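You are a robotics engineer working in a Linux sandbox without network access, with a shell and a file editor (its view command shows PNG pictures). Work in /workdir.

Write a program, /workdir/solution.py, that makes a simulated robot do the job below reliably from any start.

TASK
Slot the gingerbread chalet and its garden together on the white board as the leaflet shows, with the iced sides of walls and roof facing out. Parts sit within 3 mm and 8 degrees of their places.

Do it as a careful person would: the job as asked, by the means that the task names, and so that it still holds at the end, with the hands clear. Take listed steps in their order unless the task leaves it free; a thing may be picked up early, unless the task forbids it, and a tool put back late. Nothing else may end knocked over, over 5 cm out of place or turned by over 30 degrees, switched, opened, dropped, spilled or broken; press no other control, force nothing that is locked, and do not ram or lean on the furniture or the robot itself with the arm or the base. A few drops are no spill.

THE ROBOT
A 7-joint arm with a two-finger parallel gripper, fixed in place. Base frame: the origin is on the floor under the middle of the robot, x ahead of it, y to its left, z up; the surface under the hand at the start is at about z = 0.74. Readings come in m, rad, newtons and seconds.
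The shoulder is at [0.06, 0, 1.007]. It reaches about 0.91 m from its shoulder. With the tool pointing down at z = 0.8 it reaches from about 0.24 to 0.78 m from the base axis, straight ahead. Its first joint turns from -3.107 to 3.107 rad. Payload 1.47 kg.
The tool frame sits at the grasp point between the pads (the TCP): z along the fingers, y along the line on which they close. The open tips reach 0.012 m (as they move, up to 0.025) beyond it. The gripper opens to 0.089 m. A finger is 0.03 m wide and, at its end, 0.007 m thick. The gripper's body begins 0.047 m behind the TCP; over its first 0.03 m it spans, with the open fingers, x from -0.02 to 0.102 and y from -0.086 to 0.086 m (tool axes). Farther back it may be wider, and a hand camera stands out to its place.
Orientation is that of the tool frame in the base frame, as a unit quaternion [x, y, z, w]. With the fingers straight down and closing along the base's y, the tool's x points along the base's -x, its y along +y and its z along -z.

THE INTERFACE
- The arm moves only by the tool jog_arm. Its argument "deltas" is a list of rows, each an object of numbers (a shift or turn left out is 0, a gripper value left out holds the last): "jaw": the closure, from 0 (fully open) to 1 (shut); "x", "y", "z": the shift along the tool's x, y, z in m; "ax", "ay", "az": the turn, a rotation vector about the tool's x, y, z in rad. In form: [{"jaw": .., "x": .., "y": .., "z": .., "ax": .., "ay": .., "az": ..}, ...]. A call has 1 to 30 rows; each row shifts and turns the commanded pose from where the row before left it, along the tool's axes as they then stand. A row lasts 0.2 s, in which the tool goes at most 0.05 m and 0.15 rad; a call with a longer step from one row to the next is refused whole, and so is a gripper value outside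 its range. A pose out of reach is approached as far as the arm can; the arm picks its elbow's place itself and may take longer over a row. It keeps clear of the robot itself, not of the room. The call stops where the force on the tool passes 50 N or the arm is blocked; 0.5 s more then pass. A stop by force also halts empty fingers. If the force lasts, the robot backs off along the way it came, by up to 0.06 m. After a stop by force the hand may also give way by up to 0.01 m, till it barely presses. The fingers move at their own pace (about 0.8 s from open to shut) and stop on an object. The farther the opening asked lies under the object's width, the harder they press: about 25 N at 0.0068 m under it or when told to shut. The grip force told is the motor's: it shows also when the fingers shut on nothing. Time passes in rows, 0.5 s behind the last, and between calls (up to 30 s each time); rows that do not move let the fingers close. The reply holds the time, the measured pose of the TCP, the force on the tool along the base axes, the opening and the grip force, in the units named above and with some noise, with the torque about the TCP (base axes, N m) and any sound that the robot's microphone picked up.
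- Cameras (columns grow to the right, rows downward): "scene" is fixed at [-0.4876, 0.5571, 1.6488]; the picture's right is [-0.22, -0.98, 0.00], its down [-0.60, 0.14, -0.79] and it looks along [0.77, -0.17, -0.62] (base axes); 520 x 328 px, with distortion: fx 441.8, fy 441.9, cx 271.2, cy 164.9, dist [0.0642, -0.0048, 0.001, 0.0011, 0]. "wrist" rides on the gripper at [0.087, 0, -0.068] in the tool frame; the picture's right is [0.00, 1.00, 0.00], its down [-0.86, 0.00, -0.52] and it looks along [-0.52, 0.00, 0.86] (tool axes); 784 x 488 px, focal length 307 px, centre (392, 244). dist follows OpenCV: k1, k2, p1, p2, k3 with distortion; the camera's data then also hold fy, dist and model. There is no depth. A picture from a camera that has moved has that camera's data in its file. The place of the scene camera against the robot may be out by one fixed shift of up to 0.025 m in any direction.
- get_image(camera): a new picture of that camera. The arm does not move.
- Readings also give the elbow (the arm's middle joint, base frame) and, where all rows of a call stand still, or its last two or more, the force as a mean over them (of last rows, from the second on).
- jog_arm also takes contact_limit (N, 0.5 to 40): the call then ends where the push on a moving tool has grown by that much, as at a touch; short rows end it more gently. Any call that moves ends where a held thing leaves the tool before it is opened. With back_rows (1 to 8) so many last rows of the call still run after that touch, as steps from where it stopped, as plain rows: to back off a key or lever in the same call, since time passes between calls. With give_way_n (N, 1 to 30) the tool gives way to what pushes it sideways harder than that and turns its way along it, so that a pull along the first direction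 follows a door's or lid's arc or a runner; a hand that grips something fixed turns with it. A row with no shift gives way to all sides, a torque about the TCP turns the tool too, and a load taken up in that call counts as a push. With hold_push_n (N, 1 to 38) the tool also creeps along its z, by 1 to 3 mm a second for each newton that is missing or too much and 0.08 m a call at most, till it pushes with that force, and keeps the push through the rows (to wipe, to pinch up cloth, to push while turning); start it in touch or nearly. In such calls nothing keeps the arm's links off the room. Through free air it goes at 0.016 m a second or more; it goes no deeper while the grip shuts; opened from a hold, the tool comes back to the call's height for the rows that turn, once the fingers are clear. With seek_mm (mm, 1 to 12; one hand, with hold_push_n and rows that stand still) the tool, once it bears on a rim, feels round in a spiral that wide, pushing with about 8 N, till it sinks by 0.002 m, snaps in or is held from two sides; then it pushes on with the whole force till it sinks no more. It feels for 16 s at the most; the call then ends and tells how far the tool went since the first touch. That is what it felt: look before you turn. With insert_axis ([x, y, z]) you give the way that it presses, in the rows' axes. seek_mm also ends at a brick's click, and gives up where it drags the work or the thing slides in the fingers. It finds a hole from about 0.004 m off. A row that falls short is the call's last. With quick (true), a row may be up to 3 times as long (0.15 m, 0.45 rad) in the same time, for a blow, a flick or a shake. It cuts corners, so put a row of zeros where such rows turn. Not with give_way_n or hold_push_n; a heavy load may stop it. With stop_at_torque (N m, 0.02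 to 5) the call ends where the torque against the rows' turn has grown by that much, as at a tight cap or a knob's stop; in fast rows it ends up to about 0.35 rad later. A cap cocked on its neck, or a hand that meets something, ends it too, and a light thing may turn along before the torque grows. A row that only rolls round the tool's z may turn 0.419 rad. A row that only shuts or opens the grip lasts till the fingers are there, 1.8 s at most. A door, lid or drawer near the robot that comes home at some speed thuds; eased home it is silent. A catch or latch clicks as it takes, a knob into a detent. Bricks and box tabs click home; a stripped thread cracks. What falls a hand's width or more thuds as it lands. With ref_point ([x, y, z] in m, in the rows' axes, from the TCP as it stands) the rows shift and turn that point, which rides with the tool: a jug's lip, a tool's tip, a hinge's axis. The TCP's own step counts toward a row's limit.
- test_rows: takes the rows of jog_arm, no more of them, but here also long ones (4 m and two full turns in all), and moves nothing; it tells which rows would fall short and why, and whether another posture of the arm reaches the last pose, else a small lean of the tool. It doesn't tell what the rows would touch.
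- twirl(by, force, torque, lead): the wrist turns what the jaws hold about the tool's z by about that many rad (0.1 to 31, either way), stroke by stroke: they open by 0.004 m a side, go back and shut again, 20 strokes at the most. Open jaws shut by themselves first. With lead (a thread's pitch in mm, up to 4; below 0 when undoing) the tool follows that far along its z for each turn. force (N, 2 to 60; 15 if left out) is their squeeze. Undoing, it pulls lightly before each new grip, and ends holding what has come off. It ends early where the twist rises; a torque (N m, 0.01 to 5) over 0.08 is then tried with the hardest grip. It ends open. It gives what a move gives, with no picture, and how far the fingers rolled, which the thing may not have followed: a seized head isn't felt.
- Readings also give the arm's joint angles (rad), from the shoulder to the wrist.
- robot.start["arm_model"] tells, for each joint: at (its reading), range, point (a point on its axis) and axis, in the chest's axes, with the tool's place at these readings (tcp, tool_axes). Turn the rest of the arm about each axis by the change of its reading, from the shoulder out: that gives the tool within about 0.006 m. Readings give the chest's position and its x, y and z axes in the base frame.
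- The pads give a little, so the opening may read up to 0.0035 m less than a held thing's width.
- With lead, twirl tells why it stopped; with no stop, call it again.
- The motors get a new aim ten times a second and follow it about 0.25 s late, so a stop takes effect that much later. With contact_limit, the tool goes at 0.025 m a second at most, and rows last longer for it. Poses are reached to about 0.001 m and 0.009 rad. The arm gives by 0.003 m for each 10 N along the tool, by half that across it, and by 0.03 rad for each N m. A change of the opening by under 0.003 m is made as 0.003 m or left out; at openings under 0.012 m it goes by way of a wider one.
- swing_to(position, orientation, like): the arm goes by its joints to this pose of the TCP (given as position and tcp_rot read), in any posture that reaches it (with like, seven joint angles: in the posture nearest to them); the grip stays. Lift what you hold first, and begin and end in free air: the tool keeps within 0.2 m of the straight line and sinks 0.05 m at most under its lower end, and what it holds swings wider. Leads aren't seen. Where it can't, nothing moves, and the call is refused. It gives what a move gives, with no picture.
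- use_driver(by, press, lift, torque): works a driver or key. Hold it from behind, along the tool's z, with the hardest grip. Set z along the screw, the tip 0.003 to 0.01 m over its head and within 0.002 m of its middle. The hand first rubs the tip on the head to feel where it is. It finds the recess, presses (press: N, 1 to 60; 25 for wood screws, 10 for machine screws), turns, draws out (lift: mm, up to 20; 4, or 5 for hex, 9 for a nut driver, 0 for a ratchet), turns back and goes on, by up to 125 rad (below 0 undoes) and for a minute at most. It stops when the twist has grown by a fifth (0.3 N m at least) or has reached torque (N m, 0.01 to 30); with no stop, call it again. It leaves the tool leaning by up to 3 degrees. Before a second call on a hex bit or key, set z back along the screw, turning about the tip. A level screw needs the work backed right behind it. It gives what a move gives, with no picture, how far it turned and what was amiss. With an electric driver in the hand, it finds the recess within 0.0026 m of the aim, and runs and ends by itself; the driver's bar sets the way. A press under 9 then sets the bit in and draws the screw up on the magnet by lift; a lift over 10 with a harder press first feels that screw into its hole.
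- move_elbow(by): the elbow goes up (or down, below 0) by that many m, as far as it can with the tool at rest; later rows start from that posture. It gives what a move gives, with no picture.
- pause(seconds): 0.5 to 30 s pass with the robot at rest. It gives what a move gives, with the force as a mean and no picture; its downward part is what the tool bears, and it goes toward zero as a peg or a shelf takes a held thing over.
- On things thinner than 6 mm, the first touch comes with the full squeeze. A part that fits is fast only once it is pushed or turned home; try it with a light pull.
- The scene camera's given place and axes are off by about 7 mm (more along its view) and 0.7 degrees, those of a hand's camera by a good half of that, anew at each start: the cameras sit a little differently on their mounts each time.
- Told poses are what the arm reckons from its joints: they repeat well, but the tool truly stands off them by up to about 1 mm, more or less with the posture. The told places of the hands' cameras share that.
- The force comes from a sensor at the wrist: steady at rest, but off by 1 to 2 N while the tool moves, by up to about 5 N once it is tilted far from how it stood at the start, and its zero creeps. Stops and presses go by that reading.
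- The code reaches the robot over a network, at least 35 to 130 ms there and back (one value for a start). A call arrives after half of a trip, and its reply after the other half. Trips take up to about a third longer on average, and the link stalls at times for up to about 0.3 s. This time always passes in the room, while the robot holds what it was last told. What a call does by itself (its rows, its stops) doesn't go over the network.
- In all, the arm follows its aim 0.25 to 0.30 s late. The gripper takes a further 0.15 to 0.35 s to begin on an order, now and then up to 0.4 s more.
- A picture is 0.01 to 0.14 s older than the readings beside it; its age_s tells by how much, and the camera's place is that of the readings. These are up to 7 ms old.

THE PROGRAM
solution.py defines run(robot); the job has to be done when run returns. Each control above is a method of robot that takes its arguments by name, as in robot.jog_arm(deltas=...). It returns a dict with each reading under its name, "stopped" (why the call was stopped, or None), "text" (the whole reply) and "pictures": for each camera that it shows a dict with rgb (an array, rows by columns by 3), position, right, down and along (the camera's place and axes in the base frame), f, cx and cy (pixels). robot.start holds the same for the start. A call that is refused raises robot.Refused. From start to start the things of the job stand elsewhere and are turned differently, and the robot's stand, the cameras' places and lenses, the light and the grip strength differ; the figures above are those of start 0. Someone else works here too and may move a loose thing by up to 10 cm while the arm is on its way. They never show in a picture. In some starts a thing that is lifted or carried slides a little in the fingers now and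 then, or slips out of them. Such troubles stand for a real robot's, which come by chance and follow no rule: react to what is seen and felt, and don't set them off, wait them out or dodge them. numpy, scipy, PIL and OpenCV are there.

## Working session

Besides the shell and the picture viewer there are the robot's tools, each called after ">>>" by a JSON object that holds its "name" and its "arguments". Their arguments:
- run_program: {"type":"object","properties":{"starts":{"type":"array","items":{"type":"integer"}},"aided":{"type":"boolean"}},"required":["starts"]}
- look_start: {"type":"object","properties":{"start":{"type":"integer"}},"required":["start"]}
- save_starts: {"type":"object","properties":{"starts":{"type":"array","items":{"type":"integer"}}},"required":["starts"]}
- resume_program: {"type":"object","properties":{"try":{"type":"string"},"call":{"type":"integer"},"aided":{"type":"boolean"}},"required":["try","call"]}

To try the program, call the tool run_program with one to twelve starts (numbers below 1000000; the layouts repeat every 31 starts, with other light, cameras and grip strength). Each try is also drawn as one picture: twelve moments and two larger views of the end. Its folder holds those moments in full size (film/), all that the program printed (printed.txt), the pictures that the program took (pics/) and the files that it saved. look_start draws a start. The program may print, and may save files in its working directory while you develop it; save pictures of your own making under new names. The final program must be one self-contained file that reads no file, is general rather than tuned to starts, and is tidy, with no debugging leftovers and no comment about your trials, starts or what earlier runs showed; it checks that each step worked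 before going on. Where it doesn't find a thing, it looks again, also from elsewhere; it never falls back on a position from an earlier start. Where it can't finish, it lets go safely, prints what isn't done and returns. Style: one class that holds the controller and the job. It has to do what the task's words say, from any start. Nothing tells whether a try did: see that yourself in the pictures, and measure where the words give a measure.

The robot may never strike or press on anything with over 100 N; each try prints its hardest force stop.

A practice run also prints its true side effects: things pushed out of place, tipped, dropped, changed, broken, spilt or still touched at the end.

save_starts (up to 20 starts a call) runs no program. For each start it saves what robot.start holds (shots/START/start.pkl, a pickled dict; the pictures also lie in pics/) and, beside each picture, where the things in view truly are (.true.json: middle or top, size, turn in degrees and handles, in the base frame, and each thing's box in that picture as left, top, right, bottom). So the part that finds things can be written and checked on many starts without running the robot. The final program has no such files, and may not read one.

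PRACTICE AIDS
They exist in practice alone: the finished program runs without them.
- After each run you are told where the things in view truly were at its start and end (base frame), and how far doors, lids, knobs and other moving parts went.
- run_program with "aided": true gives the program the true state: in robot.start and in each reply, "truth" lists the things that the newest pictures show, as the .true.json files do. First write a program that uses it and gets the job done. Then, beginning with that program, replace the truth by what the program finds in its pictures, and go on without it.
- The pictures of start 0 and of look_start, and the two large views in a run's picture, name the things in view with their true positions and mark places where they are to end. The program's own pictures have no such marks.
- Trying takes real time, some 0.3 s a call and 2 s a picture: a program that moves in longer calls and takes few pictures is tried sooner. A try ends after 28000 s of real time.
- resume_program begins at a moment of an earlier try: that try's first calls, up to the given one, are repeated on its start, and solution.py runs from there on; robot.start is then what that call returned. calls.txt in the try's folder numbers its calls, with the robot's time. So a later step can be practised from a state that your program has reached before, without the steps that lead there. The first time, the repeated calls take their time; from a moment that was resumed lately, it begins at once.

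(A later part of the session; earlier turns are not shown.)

```bash
cd /workdir && ls && cat e18.py && cat exp.sh && wc -l src/*.py
```

```text
B1.npy
asides.py
base.py
build.sh
c316.pkl
cal0.py
cases.pkl
dev.py
dr.sh
drops.py
e1.py
e10.py
e11.py
e12.py
e13.py
e14.py
e15.py
e16.py
e17.py
e18.py
e2.py
e3.py
e4.py
e5.py
e6.py
e7.py
e8.py
e9.py
ed.py
exp.sh
firseqs.pkl
grips.pkl
jt.py
lg.sh
m2.py
m3.py
m4.py
meas.py
mk.sh
mont.py
mv.py
o1.txt
o2.txt
old_fingering.txt
old_grip.txt
p1.py
p2.py
p3.py
pics
pm.py
resume.sh
runs
s1.pkl
s2.pkl
seqs.pkl
seqs2.pkl
shots
slides.py
solution.py
src
src_ctx10a
src_ctx10b
src_ctx12a
src_ctx3
src_ctx5
src_ctx7a
src_ctx8a
src_ctx8b
start0
t0.py
t1.py
t10.py
t11.py
t12.py
t13.py
t14.py
t15.py
t16.py
t17.py
t18.py
t19.py
t2.py
t20.py
t21.py
t22.py
t23.py
t24.py
t25.py
t26.py
t27.py
t28.py
t29.py
t3.py
t30.py
t31.py
t32.py
t33.py
t34.py
t35.py
t36.py
t37.py
t38.py
t39.py
t4.py
t40.py
t41.py
t42.py
t43.py
t44.py
t45.py
t46.py
t47.py
t48.py
t49.py
t5.py
t50.py
t51.py
t52.py
t53.py
t54.py
t55.py
t56.py
t57.py
t58.py
t59.py
t6.py
t60.py
t61.py
t62.py
t63.py
t64.py
t65.py
t7.py
t8.py
t9.py
tab.py
v
vis0.py
x1.npy


class Tester(ChaletBuilder):
    def old_fingering(self, part, shift):
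        """A pose, leaning as little as may be, in which the closed tips rest on the middle of a lying part."""
        skin, points, options = cloud([part]), cloud(without(self.things, [part])), []
        top = np.r_[middle(part)[:2], skin[norm(level(skin - middle(part))) < 8 * MM, 2].max()]
        yaw = np.arctan2(part.pose[1, 0] - part.pose[0, 1], part.pose[0, 0] + part.pose[1, 1])
        points = points[norm(points - top) < 0.32]
        for turn, lean in itertools.product(np.arange(8) * PI / 4, np.radians(np.r_[10:55:5, -10:-55:-5])):
            R = downward(yaw + turn) @ rot(lean, 0, 0)
            tips = hand_corners(pose(R=R), 0.0)[:16]
            M = pose(top - tips[np.argsort(tips[:, 2])[:2]].mean(0), R)
            options.append((abs(lean) + 1.5 * abs(np.sin(turn)) + strain(shifted(M, UP * 0.02)), M))
        best = (np.inf, None)
        for cost, M in sorted(options, key=lambda option: option[0]):
            for share, axis in ((0, -M[:3, 2]), (0.5, -M[:3, 2]), (1, UP)):
                if cost < best[0]:
                    cost += self.crowding(shifted(M, share * shift), 0.0, points, axis, 2 * MM)
            best = min(best, (cost, M), key=lambda option: option[0])
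        return best[1]


    def fingering(self, part, shift):
        return super().fingering(part, shift) if self.hook else self.old_fingering(part, shift)

    def plan_drag(self, part):
        return self.wish

    def relocate(self, part):
        self.things = without(self.things, [part]);self.missing=[[part]]
        self.confirm(self.missing[0], middle(part), 0.07)

    def trial(self, part, shift, hook):
        self.hook, self.wish, before = hook, np.array(shift), part.pose
        try:
            self.drag(part)
        except Trouble as e:
            print('trouble', e);self.back_off();self.relocate(part)
        d = apply(part.pose, part.shape.middle) - apply(before, part.shape.middle)
        print(part.kind, 'z %.3f' % before[2, 3], 'hook' if hook else 'edge', 'asked', np.round(self.wish @ before[:3, :3] * 1000), 'got', np.round(d @ before[:3, :3] * 1000), 'turn', round(np.degrees(np.arcsin(np.cross(before[:3, 0], part.pose[:3, 0])[2]))))

    def build(self):
        self.take_posture()
        self.set_jaw(0.012)
        self.persist(self.survey, lambda: self.surveyed)
        beam = [t for t in self.things if t.kind == 'beam'][0]
        self.hook = True
        shift = ChaletBuilder.plan_drag(self, beam)
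        if shift is not None:
            self.trial(beam, shift, True)
        plan = cheapest(self.plan_onward(t) for t in self.things if t.kind == 'plank' and not self.small_ones_by(t, 0.01))
        part = plan.take.part
        self.pick(plan.take)
        spots = [self.board.pose @ pose([0, 0, 0], rot(0, 0, k * PI / 2)) for k in range(4)]
        self.set_down(min(spots, key=lambda M: strain(M @ inv(self.grip))))
        self.relocate(part)
        x, y = part.pose[:3, 0].copy(), part.pose[:3, 1].copy()
        for hook in (False, True):
            for d in (y, -y, x, -x):
                self.trial(part, level(0.04 * d), hook)
        self.let_go()


def run(robot):
    Tester(robot).build()
#!/bin/bash
cd /workdir; cat src/*.py $1 > solution.py; python3 -c "import ast;ast.parse(open('solution.py').read())"
   279 src/00_geom.py
   323 src/05_vision.py
   293 src/07_kit.py
   107 src/08_fallen.py
   287 src/10_motion.py
   329 src/20_look.py
   204 src/30_plan.py
   417 src/40_job.py
  2239 total
```

```bash
cd /workdir && diff -r src_ctx12a src; cat old_fingering.txt
```

```text
diff -r src_ctx12a/07_kit.py src/07_kit.py
30a31
> HOLES = dict(plank=[-GABLE_Y, GABLE_Y], beam=[0.0])
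35a37
> LEAST_CROSSWISE = dict(plank=0.55, beam=0.55, wall_rack=0.4, fir_rack=0.35)
66a69,73
> 
> 
> def ends_agree(kind, fit):
>     """Whether the edges across a long thing fit too; those along it would do so wherever it had slid lengthwise."""
>     return fit.crosswise >= LEAST_CROSSWISE.get(kind, 0.0)
diff -r src_ctx12a/20_look.py src/20_look.py
243c243,244
<         kind, others, frame = group[-1].kind, without(self.things, group), pose(middle(group[-1]))
---
>         root, others = group[-1], without(self.things, group)
>         kind, frame = root.kind, pose(middle(root), rot(0, 0, np.arctan2(root.pose[1, 0], root.pose[0, 0])))
254,255c255,256
<             self.log('track', kind, untwist(inv(frame) @ fit.frame) * 1000, fit.count, fit.support, there)  #DEV
<             if there:
---
>             self.log('track', kind, untwist(inv(frame) @ fit.frame) * 1000, fit.count, fit.crosswise, fit.support, there and ends_agree(kind, fit))  #DEV
>             if there and ends_agree(kind, fit):
299a301,302
>         if not ends_agree(part.kind, best):
>             raise Trouble(f"the {part.kind} is not held as it should be")
325c328,329
<         return fit.support > support and off[2] < allowance and norm(off[3:5]) < allowance / 0.045
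---
>         return (fit.support > support and ends_agree(part.kind, fit)
>                 and off[2] < allowance and norm(off[3:5]) < allowance / 0.045)
diff -r src_ctx12a/30_plan.py src/30_plan.py
158c158,160
<         """A pose, leaning as little as may be, in which the closed tips rest on the middle of a lying part."""
---
>         """A pose, leaning as little as may be, in which the closed tips bear on a lying part.
> 
>         They hook a corner into a hole if there is one, and else rest with an edge on its middle."""
160c162
<         top = np.r_[middle(part)[:2], skin[norm(level(skin - middle(part))) < 8 * MM, 2].max()]
---
>         points = points[norm(points - middle(part)) < 0.36]
162,167c164,172
<         points = points[norm(points - top) < 0.32]
<         for turn, lean in itertools.product(np.arange(8) * PI / 4, np.radians(np.r_[10:55:5, -10:-55:-5])):
<             R = downward(yaw + turn) @ rot(lean, 0, 0)
<             tips = hand_corners(pose(R=R), 0.0)[:16]
<             M = pose(top - tips[np.argsort(tips[:, 2])[:2]].mean(0), R)
<             options.append((abs(lean) + 1.5 * abs(np.sin(turn)) + strain(shifted(M, UP * 0.02)), M))
---
>         holes = HOLES.get(part.kind, []) * int(part.pose[2, 2] > 0.7)
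>         for along, pitch in list(itertools.product(holes, (0.3, -0.3))) or [(0.0, 0.0)]:
>             spot = middle(part) + along * MM * part.pose[:3, 0]
>             spot[2] = skin[norm(level(skin - spot)) < 9 * MM, 2].max()
>             for turn, lean in itertools.product(np.arange(8) * PI / 4, np.radians(np.r_[15:55:5, -15:-55:-5])):
>                 R = downward(yaw + turn) @ rot(lean, 0, 0) @ rot(0, pitch, 0)
>                 tips = hand_corners(pose(R=R), 0.0)[:16]
>                 M = pose(spot - tips[tips[:, 2] < tips[:, 2].min() + MM].mean(0), R)
>                 options.append((abs(lean) + 1.5 * abs(np.sin(turn)) + strain(shifted(M, UP * 0.02)), M))
    def fingering(self, part, shift):
        """A pose, leaning as little as may be, in which the closed tips rest on the middle of a lying part."""
        skin, points, options = cloud([part]), cloud(without(self.things, [part])), []
        top = np.r_[middle(part)[:2], skin[norm(level(skin - middle(part))) < 8 * MM, 2].max()]
        yaw = np.arctan2(part.pose[1, 0] - part.pose[0, 1], part.pose[0, 0] + part.pose[1, 1])
        points = points[norm(points - top) < 0.32]
        for turn, lean in itertools.product(np.arange(8) * PI / 4, np.radians(np.r_[10:55:5, -10:-55:-5])):
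            R = downward(yaw + turn) @ rot(lean, 0, 0)
            tips = hand_corners(pose(R=R), 0.0)[:16]
            M = pose(top - tips[np.argsort(tips[:, 2])[:2]].mean(0), R)
            options.append((abs(lean) + 1.5 * abs(np.sin(turn)) + strain(shifted(M, UP * 0.02)), M))
        best = (np.inf, None)
        for cost, M in sorted(options, key=lambda option: option[0]):
            for share, axis in ((0, -M[:3, 2]), (0.5, -M[:3, 2]), (1, UP)):
                if cost < best[0]:
                    cost += self.crowding(shifted(M, share * shift), 0.0, points, axis, 2 * MM)
            best = min(best, (cost, M), key=lambda option: option[0])
        return best[1]
```

>>> {"name": "run_program", "arguments": {"starts": [2,21,30], "aided": true}}

```text
start 2: the program ran to its end; ended at 801 s after 520 calls; force stops 0; side effects: none; picture: runs/042_start2/film.png
truly, at the start (base frame, m): gingerbread board middle [0.433, 0.282, 0.748], turned 32.0 degrees; gingerbread side wall middle [0.259, 0.441, 0.783], turned -44.0 degrees; gingerbread gable middle [0.322, 0.506, 0.798], turned -44.0 degrees; gingerbread side wall middle [0.291, 0.474, 0.783], turned -44.0 degrees; gingerbread gable middle [0.353, 0.538, 0.798], turned -44.0 degrees; gingerbread roof plank middle [0.552, 0.012, 0.744], turned 27.0 degrees; gingerbread roof plank middle [0.73, 0.251, 0.744], turned 110.0 degrees; gingerbread roof plank middle [0.605, 0.138, 0.744], turned -142.0 degrees; gingerbread roof plank middle [0.65, 0.185, 0.744], turned 41.0 degrees; sugar ridge beam middle [0.848, 0.19, 0.746], turned -161.0 degrees; red-dotted fir half middle [0.459, 0.564, 0.789], turned -47.0 degrees; white-dotted fir half middle [0.506, 0.512, 0.784], turned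 -47.0 degrees; red-dotted fir half middle [0.554, 0.461, 0.789], turned -47.0 degrees; white-dotted fir half middle [0.601, 0.409, 0.784], turned -47.0 degrees; gingerbread chimney middle [0.566, 0.1, 0.759], turned 141.0 degrees; marzipan toadstool middle [0.442, 0.067, 0.759], turned -26.0 degrees
truly, at the end (base frame, m): gingerbread board middle [0.434, 0.282, 0.748], turned 32.0 degrees; gingerbread side wall middle [0.259, 0.441, 0.783], turned -44.0 degrees; gingerbread gable middle [0.322, 0.506, 0.798], turned -44.0 degrees; gingerbread side wall middle [0.291, 0.474, 0.783], turned -44.0 degrees; gingerbread gable middle [0.353, 0.538, 0.798], turned -44.0 degrees; gingerbread roof plank middle [0.552, 0.012, 0.744], turned 27.0 degrees; gingerbread roof plank middle [0.73, 0.251, 0.744], turned 110.0 degrees; gingerbread roof plank middle [0.605, 0.138, 0.744], turned -142.0 degrees; gingerbread roof plank middle [0.396, 0.287, 0.76], turned 37.0 degrees; sugar ridge beam middle [0.754, 0.123, 0.746], turned -125.0 degrees; red-dotted fir half middle [0.459, 0.564, 0.789], turned -47.0 degrees; white-dotted fir half middle [0.506, 0.512, 0.784], turned -47.0 degrees; red-dotted fir half middle [0.554, 0.461, 0.789], turned -47.0 degrees; white-dotted fir half middle [0.601, 0.409, 0.784], turned -47.0 degrees; marzipan toadstool middle [0.442, 0.067, 0.759], turned -26.0 degrees; wall holder middle [0.306, 0.49, 0.751], turned -44.0 degrees
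beam z 0.740 hook asked [-35. 115.   1.] got [-33. 110.   1.] turn 36
plank z 0.755 edge asked [ 0. 40. -0.] got [ 0. 35.  0.] turn 0
plank z 0.755 edge asked [  0. -40.   0.] got [ -0. -17.   0.] turn 0
plank z 0.756 edge asked [40.  0. -0.] got [ 3.  1. -1.] turn -2
plank z 0.755 edge asked [-40.  -1.   0.] got [-7. -1. -0.] turn -1
plank z 0.755 hook asked [-2. 40. -0.] got [ 0. 38.  0.] turn -1
plank z 0.755 hook asked [  3. -40.   0.] got [ -0. -30.   0.] turn 6
plank z 0.755 hook asked [40. -2.  0.] got [37.  3. -0.] turn 2
plank z 0.755 hook asked [-40.   3.  -0.] got [-8. -0. -0.] turn 1

start 21: the program ran to its end; ended at 797 s after 485 calls; force stops 0; side effects: none; picture: runs/042_start21/film.png
truly, at the start (base frame, m): gingerbread board middle [0.386, -0.082, 0.748], turned -99.0 degrees; gingerbread side wall middle [0.329, 0.186, 0.783], turned -89.0 degrees; gingerbread gable middle [0.419, 0.187, 0.798], turned -89.0 degrees; gingerbread side wall middle [0.374, 0.187, 0.783], turned -89.0 degrees; gingerbread gable middle [0.464, 0.188, 0.798], turned -89.0 degrees; gingerbread roof plank middle [0.296, -0.309, 0.744], turned -1.0 degrees; gingerbread roof plank middle [0.353, -0.338, 0.744], turned -173.0 degrees; gingerbread roof plank middle [0.434, -0.335, 0.744], turned -3.0 degrees; gingerbread roof plank middle [0.534, -0.311, 0.744], turned 7.0 degrees; sugar ridge beam middle [0.714, -0.362, 0.746], turned 166.0 degrees; red-dotted fir half middle [0.555, 0.172, 0.789], turned -83.0 degrees; white-dotted fir half middle [0.564, 0.103, 0.784], turned -83.0 degrees; red-dotted fir half middle [0.573, 0.033, 0.789], turned -83.0 degrees; white-dotted fir half middle [0.581, -0.036, 0.784], turned -83.0 degrees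; gingerbread chimney middle [0.626, -0.258, 0.759], turned 148.0 degrees; marzipan toadstool middle [0.654, 0.056, 0.759], turned 10.0 degrees
truly, at the end (base frame, m): gingerbread board middle [0.386, -0.082, 0.748], turned -99.0 degrees; gingerbread side wall middle [0.329, 0.186, 0.783], turned -89.0 degrees; gingerbread gable middle [0.419, 0.187, 0.798], turned -89.0 degrees; gingerbread side wall middle [0.374, 0.187, 0.783], turned -89.0 degrees; gingerbread gable middle [0.464, 0.188, 0.798], turned -89.0 degrees; gingerbread roof plank middle [0.296, -0.309, 0.744], turned -1.0 degrees; gingerbread roof plank middle [0.353, -0.338, 0.744], turned -173.0 degrees; gingerbread roof plank middle [0.386, -0.067, 0.76], turned 170.0 degrees; gingerbread roof plank middle [0.534, -0.311, 0.744], turned 7.0 degrees; sugar ridge beam middle [0.678, -0.308, 0.746], turned -32.0 degrees; red-dotted fir half middle [0.555, 0.172, 0.789], turned -83.0 degrees; white-dotted fir half middle [0.564, 0.103, 0.784], turned -83.0 degrees; red-dotted fir half middle [0.573, 0.033, 0.789], turned -83.0 degrees; white-dotted fir half middle [0.581, -0.036, 0.784], turned -83.0 degrees; gingerbread chimney middle [0.626, -0.258, 0.759], turned 148.0 degrees; marzipan toadstool middle [0.654, 0.056, 0.759], turned 10.0 degrees
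beam z 0.740 hook asked [15. 58.  0.] got [15. 58.  1.] turn 0
plank z 0.756 edge asked [-0. 40. -0.] got [-1.  8.  0.] turn 0
plank z 0.756 edge asked [ -0. -40.   0.] got [ -0. -10.  -0.] turn 0
plank z 0.756 edge asked [40. -0. -0.] got [ 6. -2. -0.] turn 0
plank z 0.756 edge asked [-40.  -0.   0.] got [-3. -1.  0.] turn 0
plank z 0.756 hook asked [ 0. 40. -0.] got [-2. 33.  0.] turn -7
plank z 0.756 hook asked [  5. -40.   0.] got [  1. -27.  -1.] turn 7
plank z 0.756 hook asked [40.  0. -0.] got [37.  4.  1.] turn 1
plank z 0.756 hook asked [-40.   1.   0.] got [-20.  -1.  -1.] turn -2

start 30: the program ran to its end; ended at 711 s after 433 calls; force stops 0; side effects: none; picture: runs/042_start30/film.png
truly, at the start (base frame, m): gingerbread board middle [0.477, 0.297, 0.748], turned -45.0 degrees; gingerbread side wall middle [0.276, 0.479, 0.783], turned -45.0 degrees; gingerbread gable middle [0.34, 0.543, 0.798], turned -45.0 degrees; gingerbread side wall middle [0.308, 0.511, 0.783], turned -45.0 degrees; gingerbread gable middle [0.371, 0.574, 0.798], turned -45.0 degrees; gingerbread roof plank middle [0.564, 0.059, 0.744], turned -113.0 degrees; gingerbread roof plank middle [0.619, 0.114, 0.744], turned 45.0 degrees; gingerbread roof plank middle [0.667, 0.17, 0.744], turned 45.0 degrees; gingerbread roof plank middle [0.796, 0.253, 0.744], turned 54.0 degrees; sugar ridge beam middle [0.787, 0.158, 0.746], turned -125.0 degrees; red-dotted fir half middle [0.448, 0.617, 0.789], turned -48.0 degrees; white-dotted fir half middle [0.494, 0.564, 0.784], turned -48.0 degrees; red-dotted fir half middle [0.541, 0.512, 0.789], turned -48.0 degrees; white-dotted fir half middle [0.587, 0.459, 0.784], turned -48.0 degrees; gingerbread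 chimney middle [0.577, 0.416, 0.759], turned -134.0 degrees; marzipan toadstool middle [0.672, 0.255, 0.759], turned 138.0 degrees
truly, at the end (base frame, m): gingerbread board middle [0.477, 0.297, 0.748], turned -45.0 degrees; gingerbread side wall middle [0.276, 0.479, 0.783], turned -45.0 degrees; gingerbread gable middle [0.34, 0.543, 0.798], turned -45.0 degrees; gingerbread side wall middle [0.308, 0.511, 0.783], turned -45.0 degrees; gingerbread gable middle [0.371, 0.574, 0.798], turned -45.0 degrees; gingerbread roof plank middle [0.564, 0.059, 0.744], turned -113.0 degrees; gingerbread roof plank middle [0.619, 0.114, 0.744], turned 45.0 degrees; gingerbread roof plank middle [0.451, 0.286, 0.76], turned -128.0 degrees; gingerbread roof plank middle [0.796, 0.253, 0.744], turned 54.0 degrees; sugar ridge beam middle [0.787, 0.158, 0.746], turned -125.0 degrees; red-dotted fir half middle [0.448, 0.617, 0.789], turned -48.0 degrees; white-dotted fir half middle [0.494, 0.564, 0.784], turned -48.0 degrees; red-dotted fir half middle [0.541, 0.512, 0.789], turned -48.0 degrees; white-dotted fir half middle [0.587, 0.459, 0.784], turned -48.0 degrees; gingerbread chimney middle [0.577, 0.416, 0.759], turned -134.0 degrees; marzipan toadstool middle [0.672, 0.255, 0.759], turned 138.0 degrees
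plank z 0.756 edge asked [-0. 40.  0.] got [ 0. 21. -0.] turn 1
plank z 0.756 edge asked [ -1. -40.  -0.] got [ 0. -7. -0.] turn 1
plank z 0.756 edge asked [40. -1.  0.] got [ 3. -1. -0.] turn -1
plank z 0.755 edge asked [-40.   1.   0.] got [-7. -1. -0.] turn 0
plank z 0.755 hook asked [ 1. 40.  0.] got [ 0. 37.  0.] turn -2
plank z 0.756 hook asked [  0. -40.  -0.] got [ -2. -29.  -1.] turn 7
plank z 0.755 hook asked [40. -5.  0.] got [37.  3.  0.] turn 2
plank z 0.755 hook asked [-40.   6.  -0.] got [-19.   2.   0.] turn -2
```

```bash
cd /workdir && cat src/40_job.py
```

```text
    # ------------------------------------------------------------------ handling

    def clasp(self, part, width):
        """Closes on a part just hard enough to carry it, since all the parts are soft.

        The fingers land a little differently each time, so they try again rather than ask for more.
        Walls and gables, and a fir from edge to edge, give least; they get the most patience."""
        way, edgewise = HANDLING[part.kind], part.kind in FIRS and width > 2 * HANDLING[part.kind].width
        pinch, firm, patience, stride = ((0.7 * MM, 1.5, 3, 0.5 * MM) if edgewise else
                                         (way.pinch, 2.6, 9, MM) if part.kind in ICED else (way.pinch, 1.9, 1, MM))
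        weak, least = 0, 0.75 * min(way.width, width)
        for _ in range(24):
            self.set_jaw(width - pinch)
            self.log('clasp', self.opening * 1000, self.squeeze, self.force)  #DEV
            if self.squeeze > 7:
                width += 0.2 * MM
            elif self.squeeze > (firm if weak < 7 else min(firm, 1.9)):
                return
            elif self.squeeze < 0.35 * min(firm, 1.9) and width > way.width + MM:
                width -= stride
            else:
                weak += 1
                width -= 0.3 * MM * (weak > patience)
            self.set_jaw(width + 2 * ROOM)
            if width < least:
                break
        raise Astray(part)

    def check_hold(self):
        if self.held is not None and (self.squeeze < 0.8 or self.reply["stopped"]):
            self.rest()
            self.log('hold?', self.opening * 1000, self.squeeze)  #DEV
            if self.squeeze < 0.8:
                raise Trouble(f"the {self.held.kind} slipped out of the fingers")

    def overlap(self, part, M, axis):
        """How far the hand at this pose has to go along the axis to be past the part."""
        return (cloud([part]) @ axis).max() - (hand_corners(M, self.opening) @ axis).min()

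    def pick(self, take):
        """Takes a part after measuring it from above and again from close by."""
        part, axis = take.part, take.axis
        goal = part.pose @ inv(take.grip)
        self.mind_posture()
        self.set_jaw(take.width + 2 * ROOM)
        over = self.overlap(part, goal, axis) + 0.02
        over, out = (max(over, SLANT), SLANT) if axis[2] < 0.95 else (over, 0.018)
        self.travel(shifted(goal, axis * over))
        views = []
        for close in (False, True):
            views.append(self.look())
            if not self.track(part, views if part.kind in SMALL else views[-1:]) and (close or axis[2] > 0.95):
                raise Astray(part)
            self.log('  pick', self.versus(part))  #DEV
            goal = part.pose @ inv(take.grip)
            self.descend(shifted(goal, axis * 3 * MM) if close else within_reach(shifted(goal, axis * over)), part)
        if self.creep(goal, -axis, 1.5) > 0.5 * MM:
            self.move(shifted(self.aim, axis * 1.5 * MM))
        self.clasp(part, take.width)
        self.grip = squared(inv(self.tool) @ part.pose, part.kind)
        self.origin = thing_of(part.kind, part.pose, part.base, part.base and inv(part.base.pose) @ part.pose)
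        if part.kind in LONG and not self.fallen(part):
            self.vacant.append(part.pose)
        self.held, self.held_width, part.base, part.seat = part, take.width, None, None
        if not self.move(within_reach(shifted(self.aim, axis * out)), step=0.004, limit=5):
            self.check_hold()
            raise Trouble(f"the {part.kind} does not come free")
        self.check_hold()

    def insert(self, plan):
        """Feels the held part into its seat, shifted or turned a little each time that it stays on the rim."""
        part, way = self.held, HANDLING[self.held.kind]

        def above(height):
            return lifted(frame, height) @ plan.turn @ inv(self.grip)

        def measure(first=False, touched=False):
            self.check_hold()
            view = self.look()
            self.measure_grip(view, first, touched)
            found = self.measure_seat(view, part.kind, plan.base, plan.seat)
            self.log('  held', self.versus(part), 'board', self.versus(plan.base), 'to go', untwist(inv(found @ plan.turn) @ part.pose) * 1000)  #DEV
            return found

        frame, rim = plan.base.pose @ plan.seat, way.entry
        self.travel(above(rim + 0.025))
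        frame = measure(first=True)
        self.descend(above(rim + 0.018))
        grip = self.grip
        for nudge in NUDGES:
            frame = measure(touched=nudge.any())
            axis, across = frame[:3, 2], self.tool[:3, 1]
            frame = shifted(frame, nudge[:2] @ [np.cross(axis, across), across]) @ pose(R=rot(0, 0, nudge[2]))
            self.descend(above(rim + 0.004))
            self.creep(above(plan.short - 2.5 * MM), -axis, *((1.0, 2 * MM) if part.kind in SMALL else (1.6, 3.5 * MM)))
            reckoned, frame = part.pose, measure(touched=True)
            height = max((inv(frame) @ M)[2, 3] for M in (reckoned, part.pose))
            self.log('  DOWN', part.kind, nudge * 1000, height * 1000, 'short', plan.short * 1000)  #DEV
            if height < max(way.guided, plan.short + 0.7 * MM):
                return axis
            rim = min(way.entry, height + 0.003)
            self.move(shifted(self.aim, axis * (rim + 0.008 - height)), step=0.004)
            if norm(rotvec(inv(grip) @ self.grip)) > 0.2:
                break
        raise Trouble(f"the {part.kind} does not go in")

    def release(self, axis):
        """Opens the fingers a little and draws them back; a plank first slides down between them."""
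        part, width = self.held, max(self.held_width, self.opening)
        for room in (1.5 * MM, 7 * MM)[part.kind != "plank":]:
            self.set_jaw(width + room)
        self.held = None
        self.move(within_reach(shifted(self.aim, axis * max(0.05, self.overlap(part, self.tool, axis) + 0.012))),
                  step=0.01, settle=1)

    def press(self, part, frame, height):
        """Pushes a part down its seat with the closed fingertips; returns how high it felt in the end."""
        self.set_jaw(0.0)
        axis, top = frame[:3, 2], lifted(frame, part.shape.points[:, 2].max() + tip_length(0.0))
        goals = [top @ pose(R=downward(turn) @ rot(0, pitch, 0)) for turn in (0, PI) for pitch in (0, -0.2, 0.2)]
        goal = min(goals, key=lambda M: strain(M) + norm(rotvec(inv(self.tool) @ M)))
        start = shifted(goal, axis * (height + 0.004))
        self.travel(shifted(start, axis * 0.02))
        self.descend(shifted(start, axis * 0.02))
        self.descend(start)
        felt = self.creep(shifted(goal, -axis * 4.5 * MM), -axis, 2.5) - 4.5 * MM
        self.log('  PRESSED', felt * 1000)  #DEV
        self.move(within_reach(shifted(self.aim, axis * 0.04)), step=0.01, settle=1)
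        return felt

    def secure(self, part):
        """Checks that a part which was let go is down in its seat, and presses it down if in doubt."""
        view = self.look()
        frame = self.measure_seat(view, part.kind, part.base, part.seat)
        if self.sits(part, frame, [view], 0.72, 1.8 * MM):
            return
        way = HANDLING[part.kind]
        height = max(way.guided, way.short) + 3 * MM
        for _ in range(3):
            height = self.press(part, frame, height)
            if -4 * MM < height < 1.5 * MM:
                return
            if height < 0:
                break
        part.base, part.seat, part.pose = None, None, lifted(frame, max(height, 0.0))
        if height < 0 or part.kind in SMALL or part.kind in LONG:
            raise Astray(part)
        raise Trouble(f"the {part.kind} sticks above its seat")

    def place(self, plan):
        """Puts the held part on its seat; it stays in the hand if the board or rack has to be found again."""
        part = self.held
        try:
            axis = self.insert(plan)
        except Astray:
            self.relocate(plan.base)
            axis = self.insert(plan)
        self.release(axis)
        part.pose = plan.base.pose @ plan.seat @ plan.turn
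        if part.kind in SMALL and plan.base is not self.board:
            self.relocate(part)
        else:
            part.base, part.seat = plan.base, plan.seat @ plan.turn
            self.secure(part)

    def set_down(self, M):
        """Lowers the held part onto the table at this pose and lets it go."""
        part, goal = self.held, M @ inv(self.grip)
        self.travel(goal)
        self.descend(shifted(goal, UP * 0.02))
        self.creep(shifted(goal, -UP * 3 * MM), -UP, 0.5)
        self.release(UP)
        part.pose = M

    def put_back(self):
        """Returns the held part to its slot, or lays it on a free spot if it was loose or did not go back before."""
        part, origin = self.held, self.origin
        if origin.base is not None:
            slot = Record(base=origin.base, seat=origin.seat, turn=np.eye(4), short=0.0)
            origin.base = None if part.kind in RESTS else origin.base
            return self.place(slot)
        lying = resting(part.kind, np.eye(3) if part.kind in LONG else origin.pose[:3, :3]).pose
        places = [origin.pose] + [spot @ lying for spot in self.spots(part)] * int(part.kind in RESTS)
        self.set_down(min(places, key=lambda M: self.room_to_lay(part, M, [M @ inv(self.grip)], self.opening)))

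    def drag(self, part):
        """Slides a lying part, with the closed fingertips on its top, to where it is easier to take."""
        shift = self.plan_drag(part)
        self.log('DRAG', shift)  #DEV
        if shift is None:
            return False
        self.mind_posture()
        self.set_jaw(0.0)
        for measured in (False, True):
            touch = self.fingering(part, shift)
            if touch is None:
                raise Trouble(f"the {part.kind} is out of reach")
            self.travel(lifted(touch, -SLANT))
            self.descend(lifted(touch, -SLANT))
            if not measured and not self.track(part, [self.look()]):
                raise Astray(part)
        self.descend(lifted(shifted(touch, UP * 4 * MM), -6 * MM))
        self.descend(shifted(touch, UP * 5 * MM))
        count = int(np.ceil(norm(shift) / 0.02))
        for _ in range(count):
            self.creep(shifted(self.aim, UP * -14 * MM), -UP, 2.5)
            self.move(shifted(self.aim, shift / count), step=0.005)
            part.pose = shifted(part.pose, shift / count)
            if not self.move(shifted(self.aim, UP * 2 * MM)):
                break
        self.move(within_reach(shifted(self.aim, UP * 0.05)), step=0.02)
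        self.relocate(part)
        return True

    def stop_over(self, part, anyway=False):
        """Lifts a part out to a free spot, where it can be taken properly."""
        plan = self.plan_stopover(part, anyway)
        self.log('STOPOVER', plan and (plan[0].cost, plan[0].crowding, plan[0].width, plan[0].axis, plan[1][:3, 3]))  #DEV
        if plan:
            self.pick(plan[0])
            self.set_down(plan[1])
            self.relocate(part)
        return plan is not None

    def turn_over(self, plank):
        """Lays a plank that is face down on a free spot, face up."""
        plan = self.plan_turnover(plank) if plank.face_down else None
        self.log('TURNOVER', plan and (plan[0].cost, plan[0].crowding, plan[1][:3, 3]))  #DEV
        if plan:
            take, spot = plan
            path = turning_path(spot)
            self.pick(take)
            self.travel(path[0])
            self.descend(shifted(path[0], UP * 0.01))
            self.move(*path, step=0.005, turn=0.04, limit=8)
            self.release(UP)
            plank.pose = spot
            self.relocate(plank)
        return plan is not None

    def park(self, part):
        """Stands a loose part in a free slot of a rack."""
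        plan = self.plan_parking(part)
        if plan:
            self.carry(plan)
        return plan is not None

    def move_aside(self, part):
        return (part.kind in SMALL and self.park(part)) or self.stop_over(part, anyway=True)

    # ------------------------------------------------------------------ the job

    def steps_left(self):
        """The steps of the leaflet that are not done, each with its seats that are still empty."""
        for name, kind, seats in STEPS:
            taken = [t.seat[:3, 3] for t in self.things if t.kind == kind and t.base and t.base is self.board]
            empty = [place for place in seats if all(norm(place[:3, 3] - other) > MM for other in taken)]
            if empty:
                yield Record(name=name, kind=kind, seats=empty)

    def open_seats(self, kind):
        """The seats that parts of this kind are to fill next."""
        return next((step.seats for step in self.steps_left() if step.kind == kind), [])

    def fallen(self, part):
        """Whether a big part is neither in a rack nor flat and face up on the table."""
        if part.kind in LONG:
            return part.face_down or part.pose[2, 3] > self.table + 3 * MM
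        return part.base is None and part.kind not in SMALL

    def carry(self, plan):
        self.log('PLAN', plan.take.part.kind, plan.cost, plan.short * 1000, untwist(plan.take.grip), plan.base.kind)  #DEV
        self.pick(plan.take)
        self.place(plan)

    def advance(self, kind):
        """Puts a part of this kind on its seat, or makes way for that; a fallen part comes first."""
        parts = [t for t in self.things if t.kind == kind and t.base is not self.board]
        if self.lost_house() or not parts:
            self.sweep()
            if self.lost_house() or not any(t.kind == kind and t.base is not self.board for t in self.things):
                raise Lost("board" if self.lost_house() else kind)
            return
        if kind == "plank" and any(self.park(small) for place in self.open_seats(kind)
                                   for small in self.small_ones_by(thing_of(kind, self.board.pose @ place), 0.035)):
            return
        parts = [part for part in parts if self.fallen(part)] or parts
        plan = cheapest(self.plan_onward(part) for part in parts
                        if self.fallen(part) or not self.small_ones_by(part, 3 * MM))
        remedies = [(remedy, small) for part in parts if not self.fallen(part)
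                    for small in self.small_ones_by(part, 0.04) for remedy in (self.park, self.stop_over)]
        for part in parts:
            flat = kind in LONG and not self.fallen(part)
            ways = (self.drag, self.stop_over) if flat else (self.turn_over, self.stop_over, self.drag)
            remedies += [(remedy, part) for remedy in ways if part.base is None]
        if plan is None:
            remedies += [(self.move_aside, other) for part in parts for other in self.neighbours(part)]
        if (plan is None or plan.cost > 11) and any(remedy(part) for remedy, part in remedies):
            return
        if plan is None:
            raise Astray(parts[0])
        self.carry(plan)

    def recover(self, trouble):
        """Empties the hand after a step that went wrong and looks for what is no longer where it was."""
        print(trouble)
        self.log('TROUBLE', trouble)  #DEV
        self.rest()
        part = self.held
        if part is not None and self.squeeze > 0.8:
            self.put_back()
            for doubtful in () if isinstance(trouble, Astray) else self.inspect():
                self.mend(doubtful)
        elif part is not None:
            self.held = None
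            self.back_off()
            self.relocate(part)
        else:
            self.back_off()
        if isinstance(trouble, Astray):
            self.relocate(trouble.thing)

    def back_off(self):
        """Draws the empty fingers back along themselves, and shuts them far enough to leave the camera a free view."""
        if self.tool[2, 3] < self.table + 0.2:
            self.move(within_reach(self.aim @ pose(-0.04 * UP)), step=0.01)
        self.move(within_reach(shifted(self.aim, UP * max(0.0, self.safe_height(self.aim) - self.aim[2, 3]))))
        self.set_jaw(0.012)

    def persist(self, action, finished):
        """Repeats an action until the work is finished, recovering from what goes wrong; False if it never is."""
        troubles, trouble = 0, None
        for _ in range(20):
            try:
                if trouble is not None:
                    self.recover(trouble)
                trouble = None
                self.checkpoint()  #DEV
                if finished():
                    return True
                action()
            except (Trouble, self.robot.Refused) as raised:
                troubles, trouble = troubles + (4 if isinstance(raised, Lost) else 1), raised
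                if troubles > 6:
                    print(trouble)
                    break
        return False

    def next_step(self):
        return next((step.name for step in self.steps_left()), None)

    def assemble(self):
        """Takes the steps in their order, going back to one that came undone; True once all are done."""
        for _ in range(3 * len(STEPS)):
            step = next(self.steps_left(), None)
            if step is None or not self.persist(lambda: self.advance(step.kind), lambda: self.next_step() != step.name):
                break
        return self.next_step() is None

    def inspect(self):
        """Looks at the chalet from all sides; returns the parts that do not show in their seats.

        The icing of the roof has edges enough to pass for a chimney, so that has to show its colours too."""
        views = self.close_views(apply(self.board.pose, [0, -0.01, 0.04]))
        self.track(self.board, views)

        def shows(part):
            self.log('  share', part.kind, colour_share(part, views, without(self.things, [part])))  #DEV
            return (self.sits(part, self.board.pose @ part.seat, views, 0.55, 3.5 * MM)
                    and (part.kind != "chimney" or colour_share(part, views, without(self.things, [part])) > 0.47))

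        return [part for part in self.group(self.board)[:-1] if part.kind not in ICED and not shows(part)]

    def mend(self, part):
        """Sees to a part that did not show in its seat.

        The roof may pass for the chimney from above, and half a fir for both by touch; these get a second look."""
        self.set_jaw(0.012)
        self.look_at(middle(part), 0.17, PI, 0.0)
        self.secure(part)
        if part.kind in ("chimney", "white_fir") and any(doubtful is part for doubtful in self.inspect()):
            part.base, part.seat = None, None
            raise Astray(part)

    def finish(self):
        """Checks the finished work and mends it; True if all is well in the end."""
        doubtful = []
        if not self.persist(lambda: doubtful.append(self.inspect()), lambda: bool(doubtful)):
            return False
        parts = doubtful[0]
        return self.persist(lambda: self.mend(parts.pop()), lambda: not parts) and self.assemble()

    def let_go(self):
        """Lays down what is still held and lifts the hand clear."""
        with contextlib.suppress(Trouble, self.robot.Refused):
            if self.held is not None:
                self.put_back()
        with contextlib.suppress(Trouble, self.robot.Refused):
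            if self.held is not None and self.squeeze > 0.8:
                self.creep(shifted(self.aim, UP * (self.table - self.aim[2, 3])), -UP, 1.0)
                self.release(UP)
            self.back_off()

    def build(self):
        self.take_posture()
        self.set_jaw(0.012)
        done = self.persist(self.survey, lambda: self.surveyed) and self.assemble() and self.finish()
        self.let_go()
        print("done" if done else "not done: " + (", ".join(step.name for step in self.steps_left()) or "final check"))

    def checkpoint(self):  #DEV
        __import__('pickle').dump({k: v for k, v in vars(self).items() if k not in ('robot', 'reply')}, open(f'state{self.reply["t"]:07.1f}.pkl', 'wb'))  #DEV


def run(robot):
    ChaletBuilder(robot).build()
```

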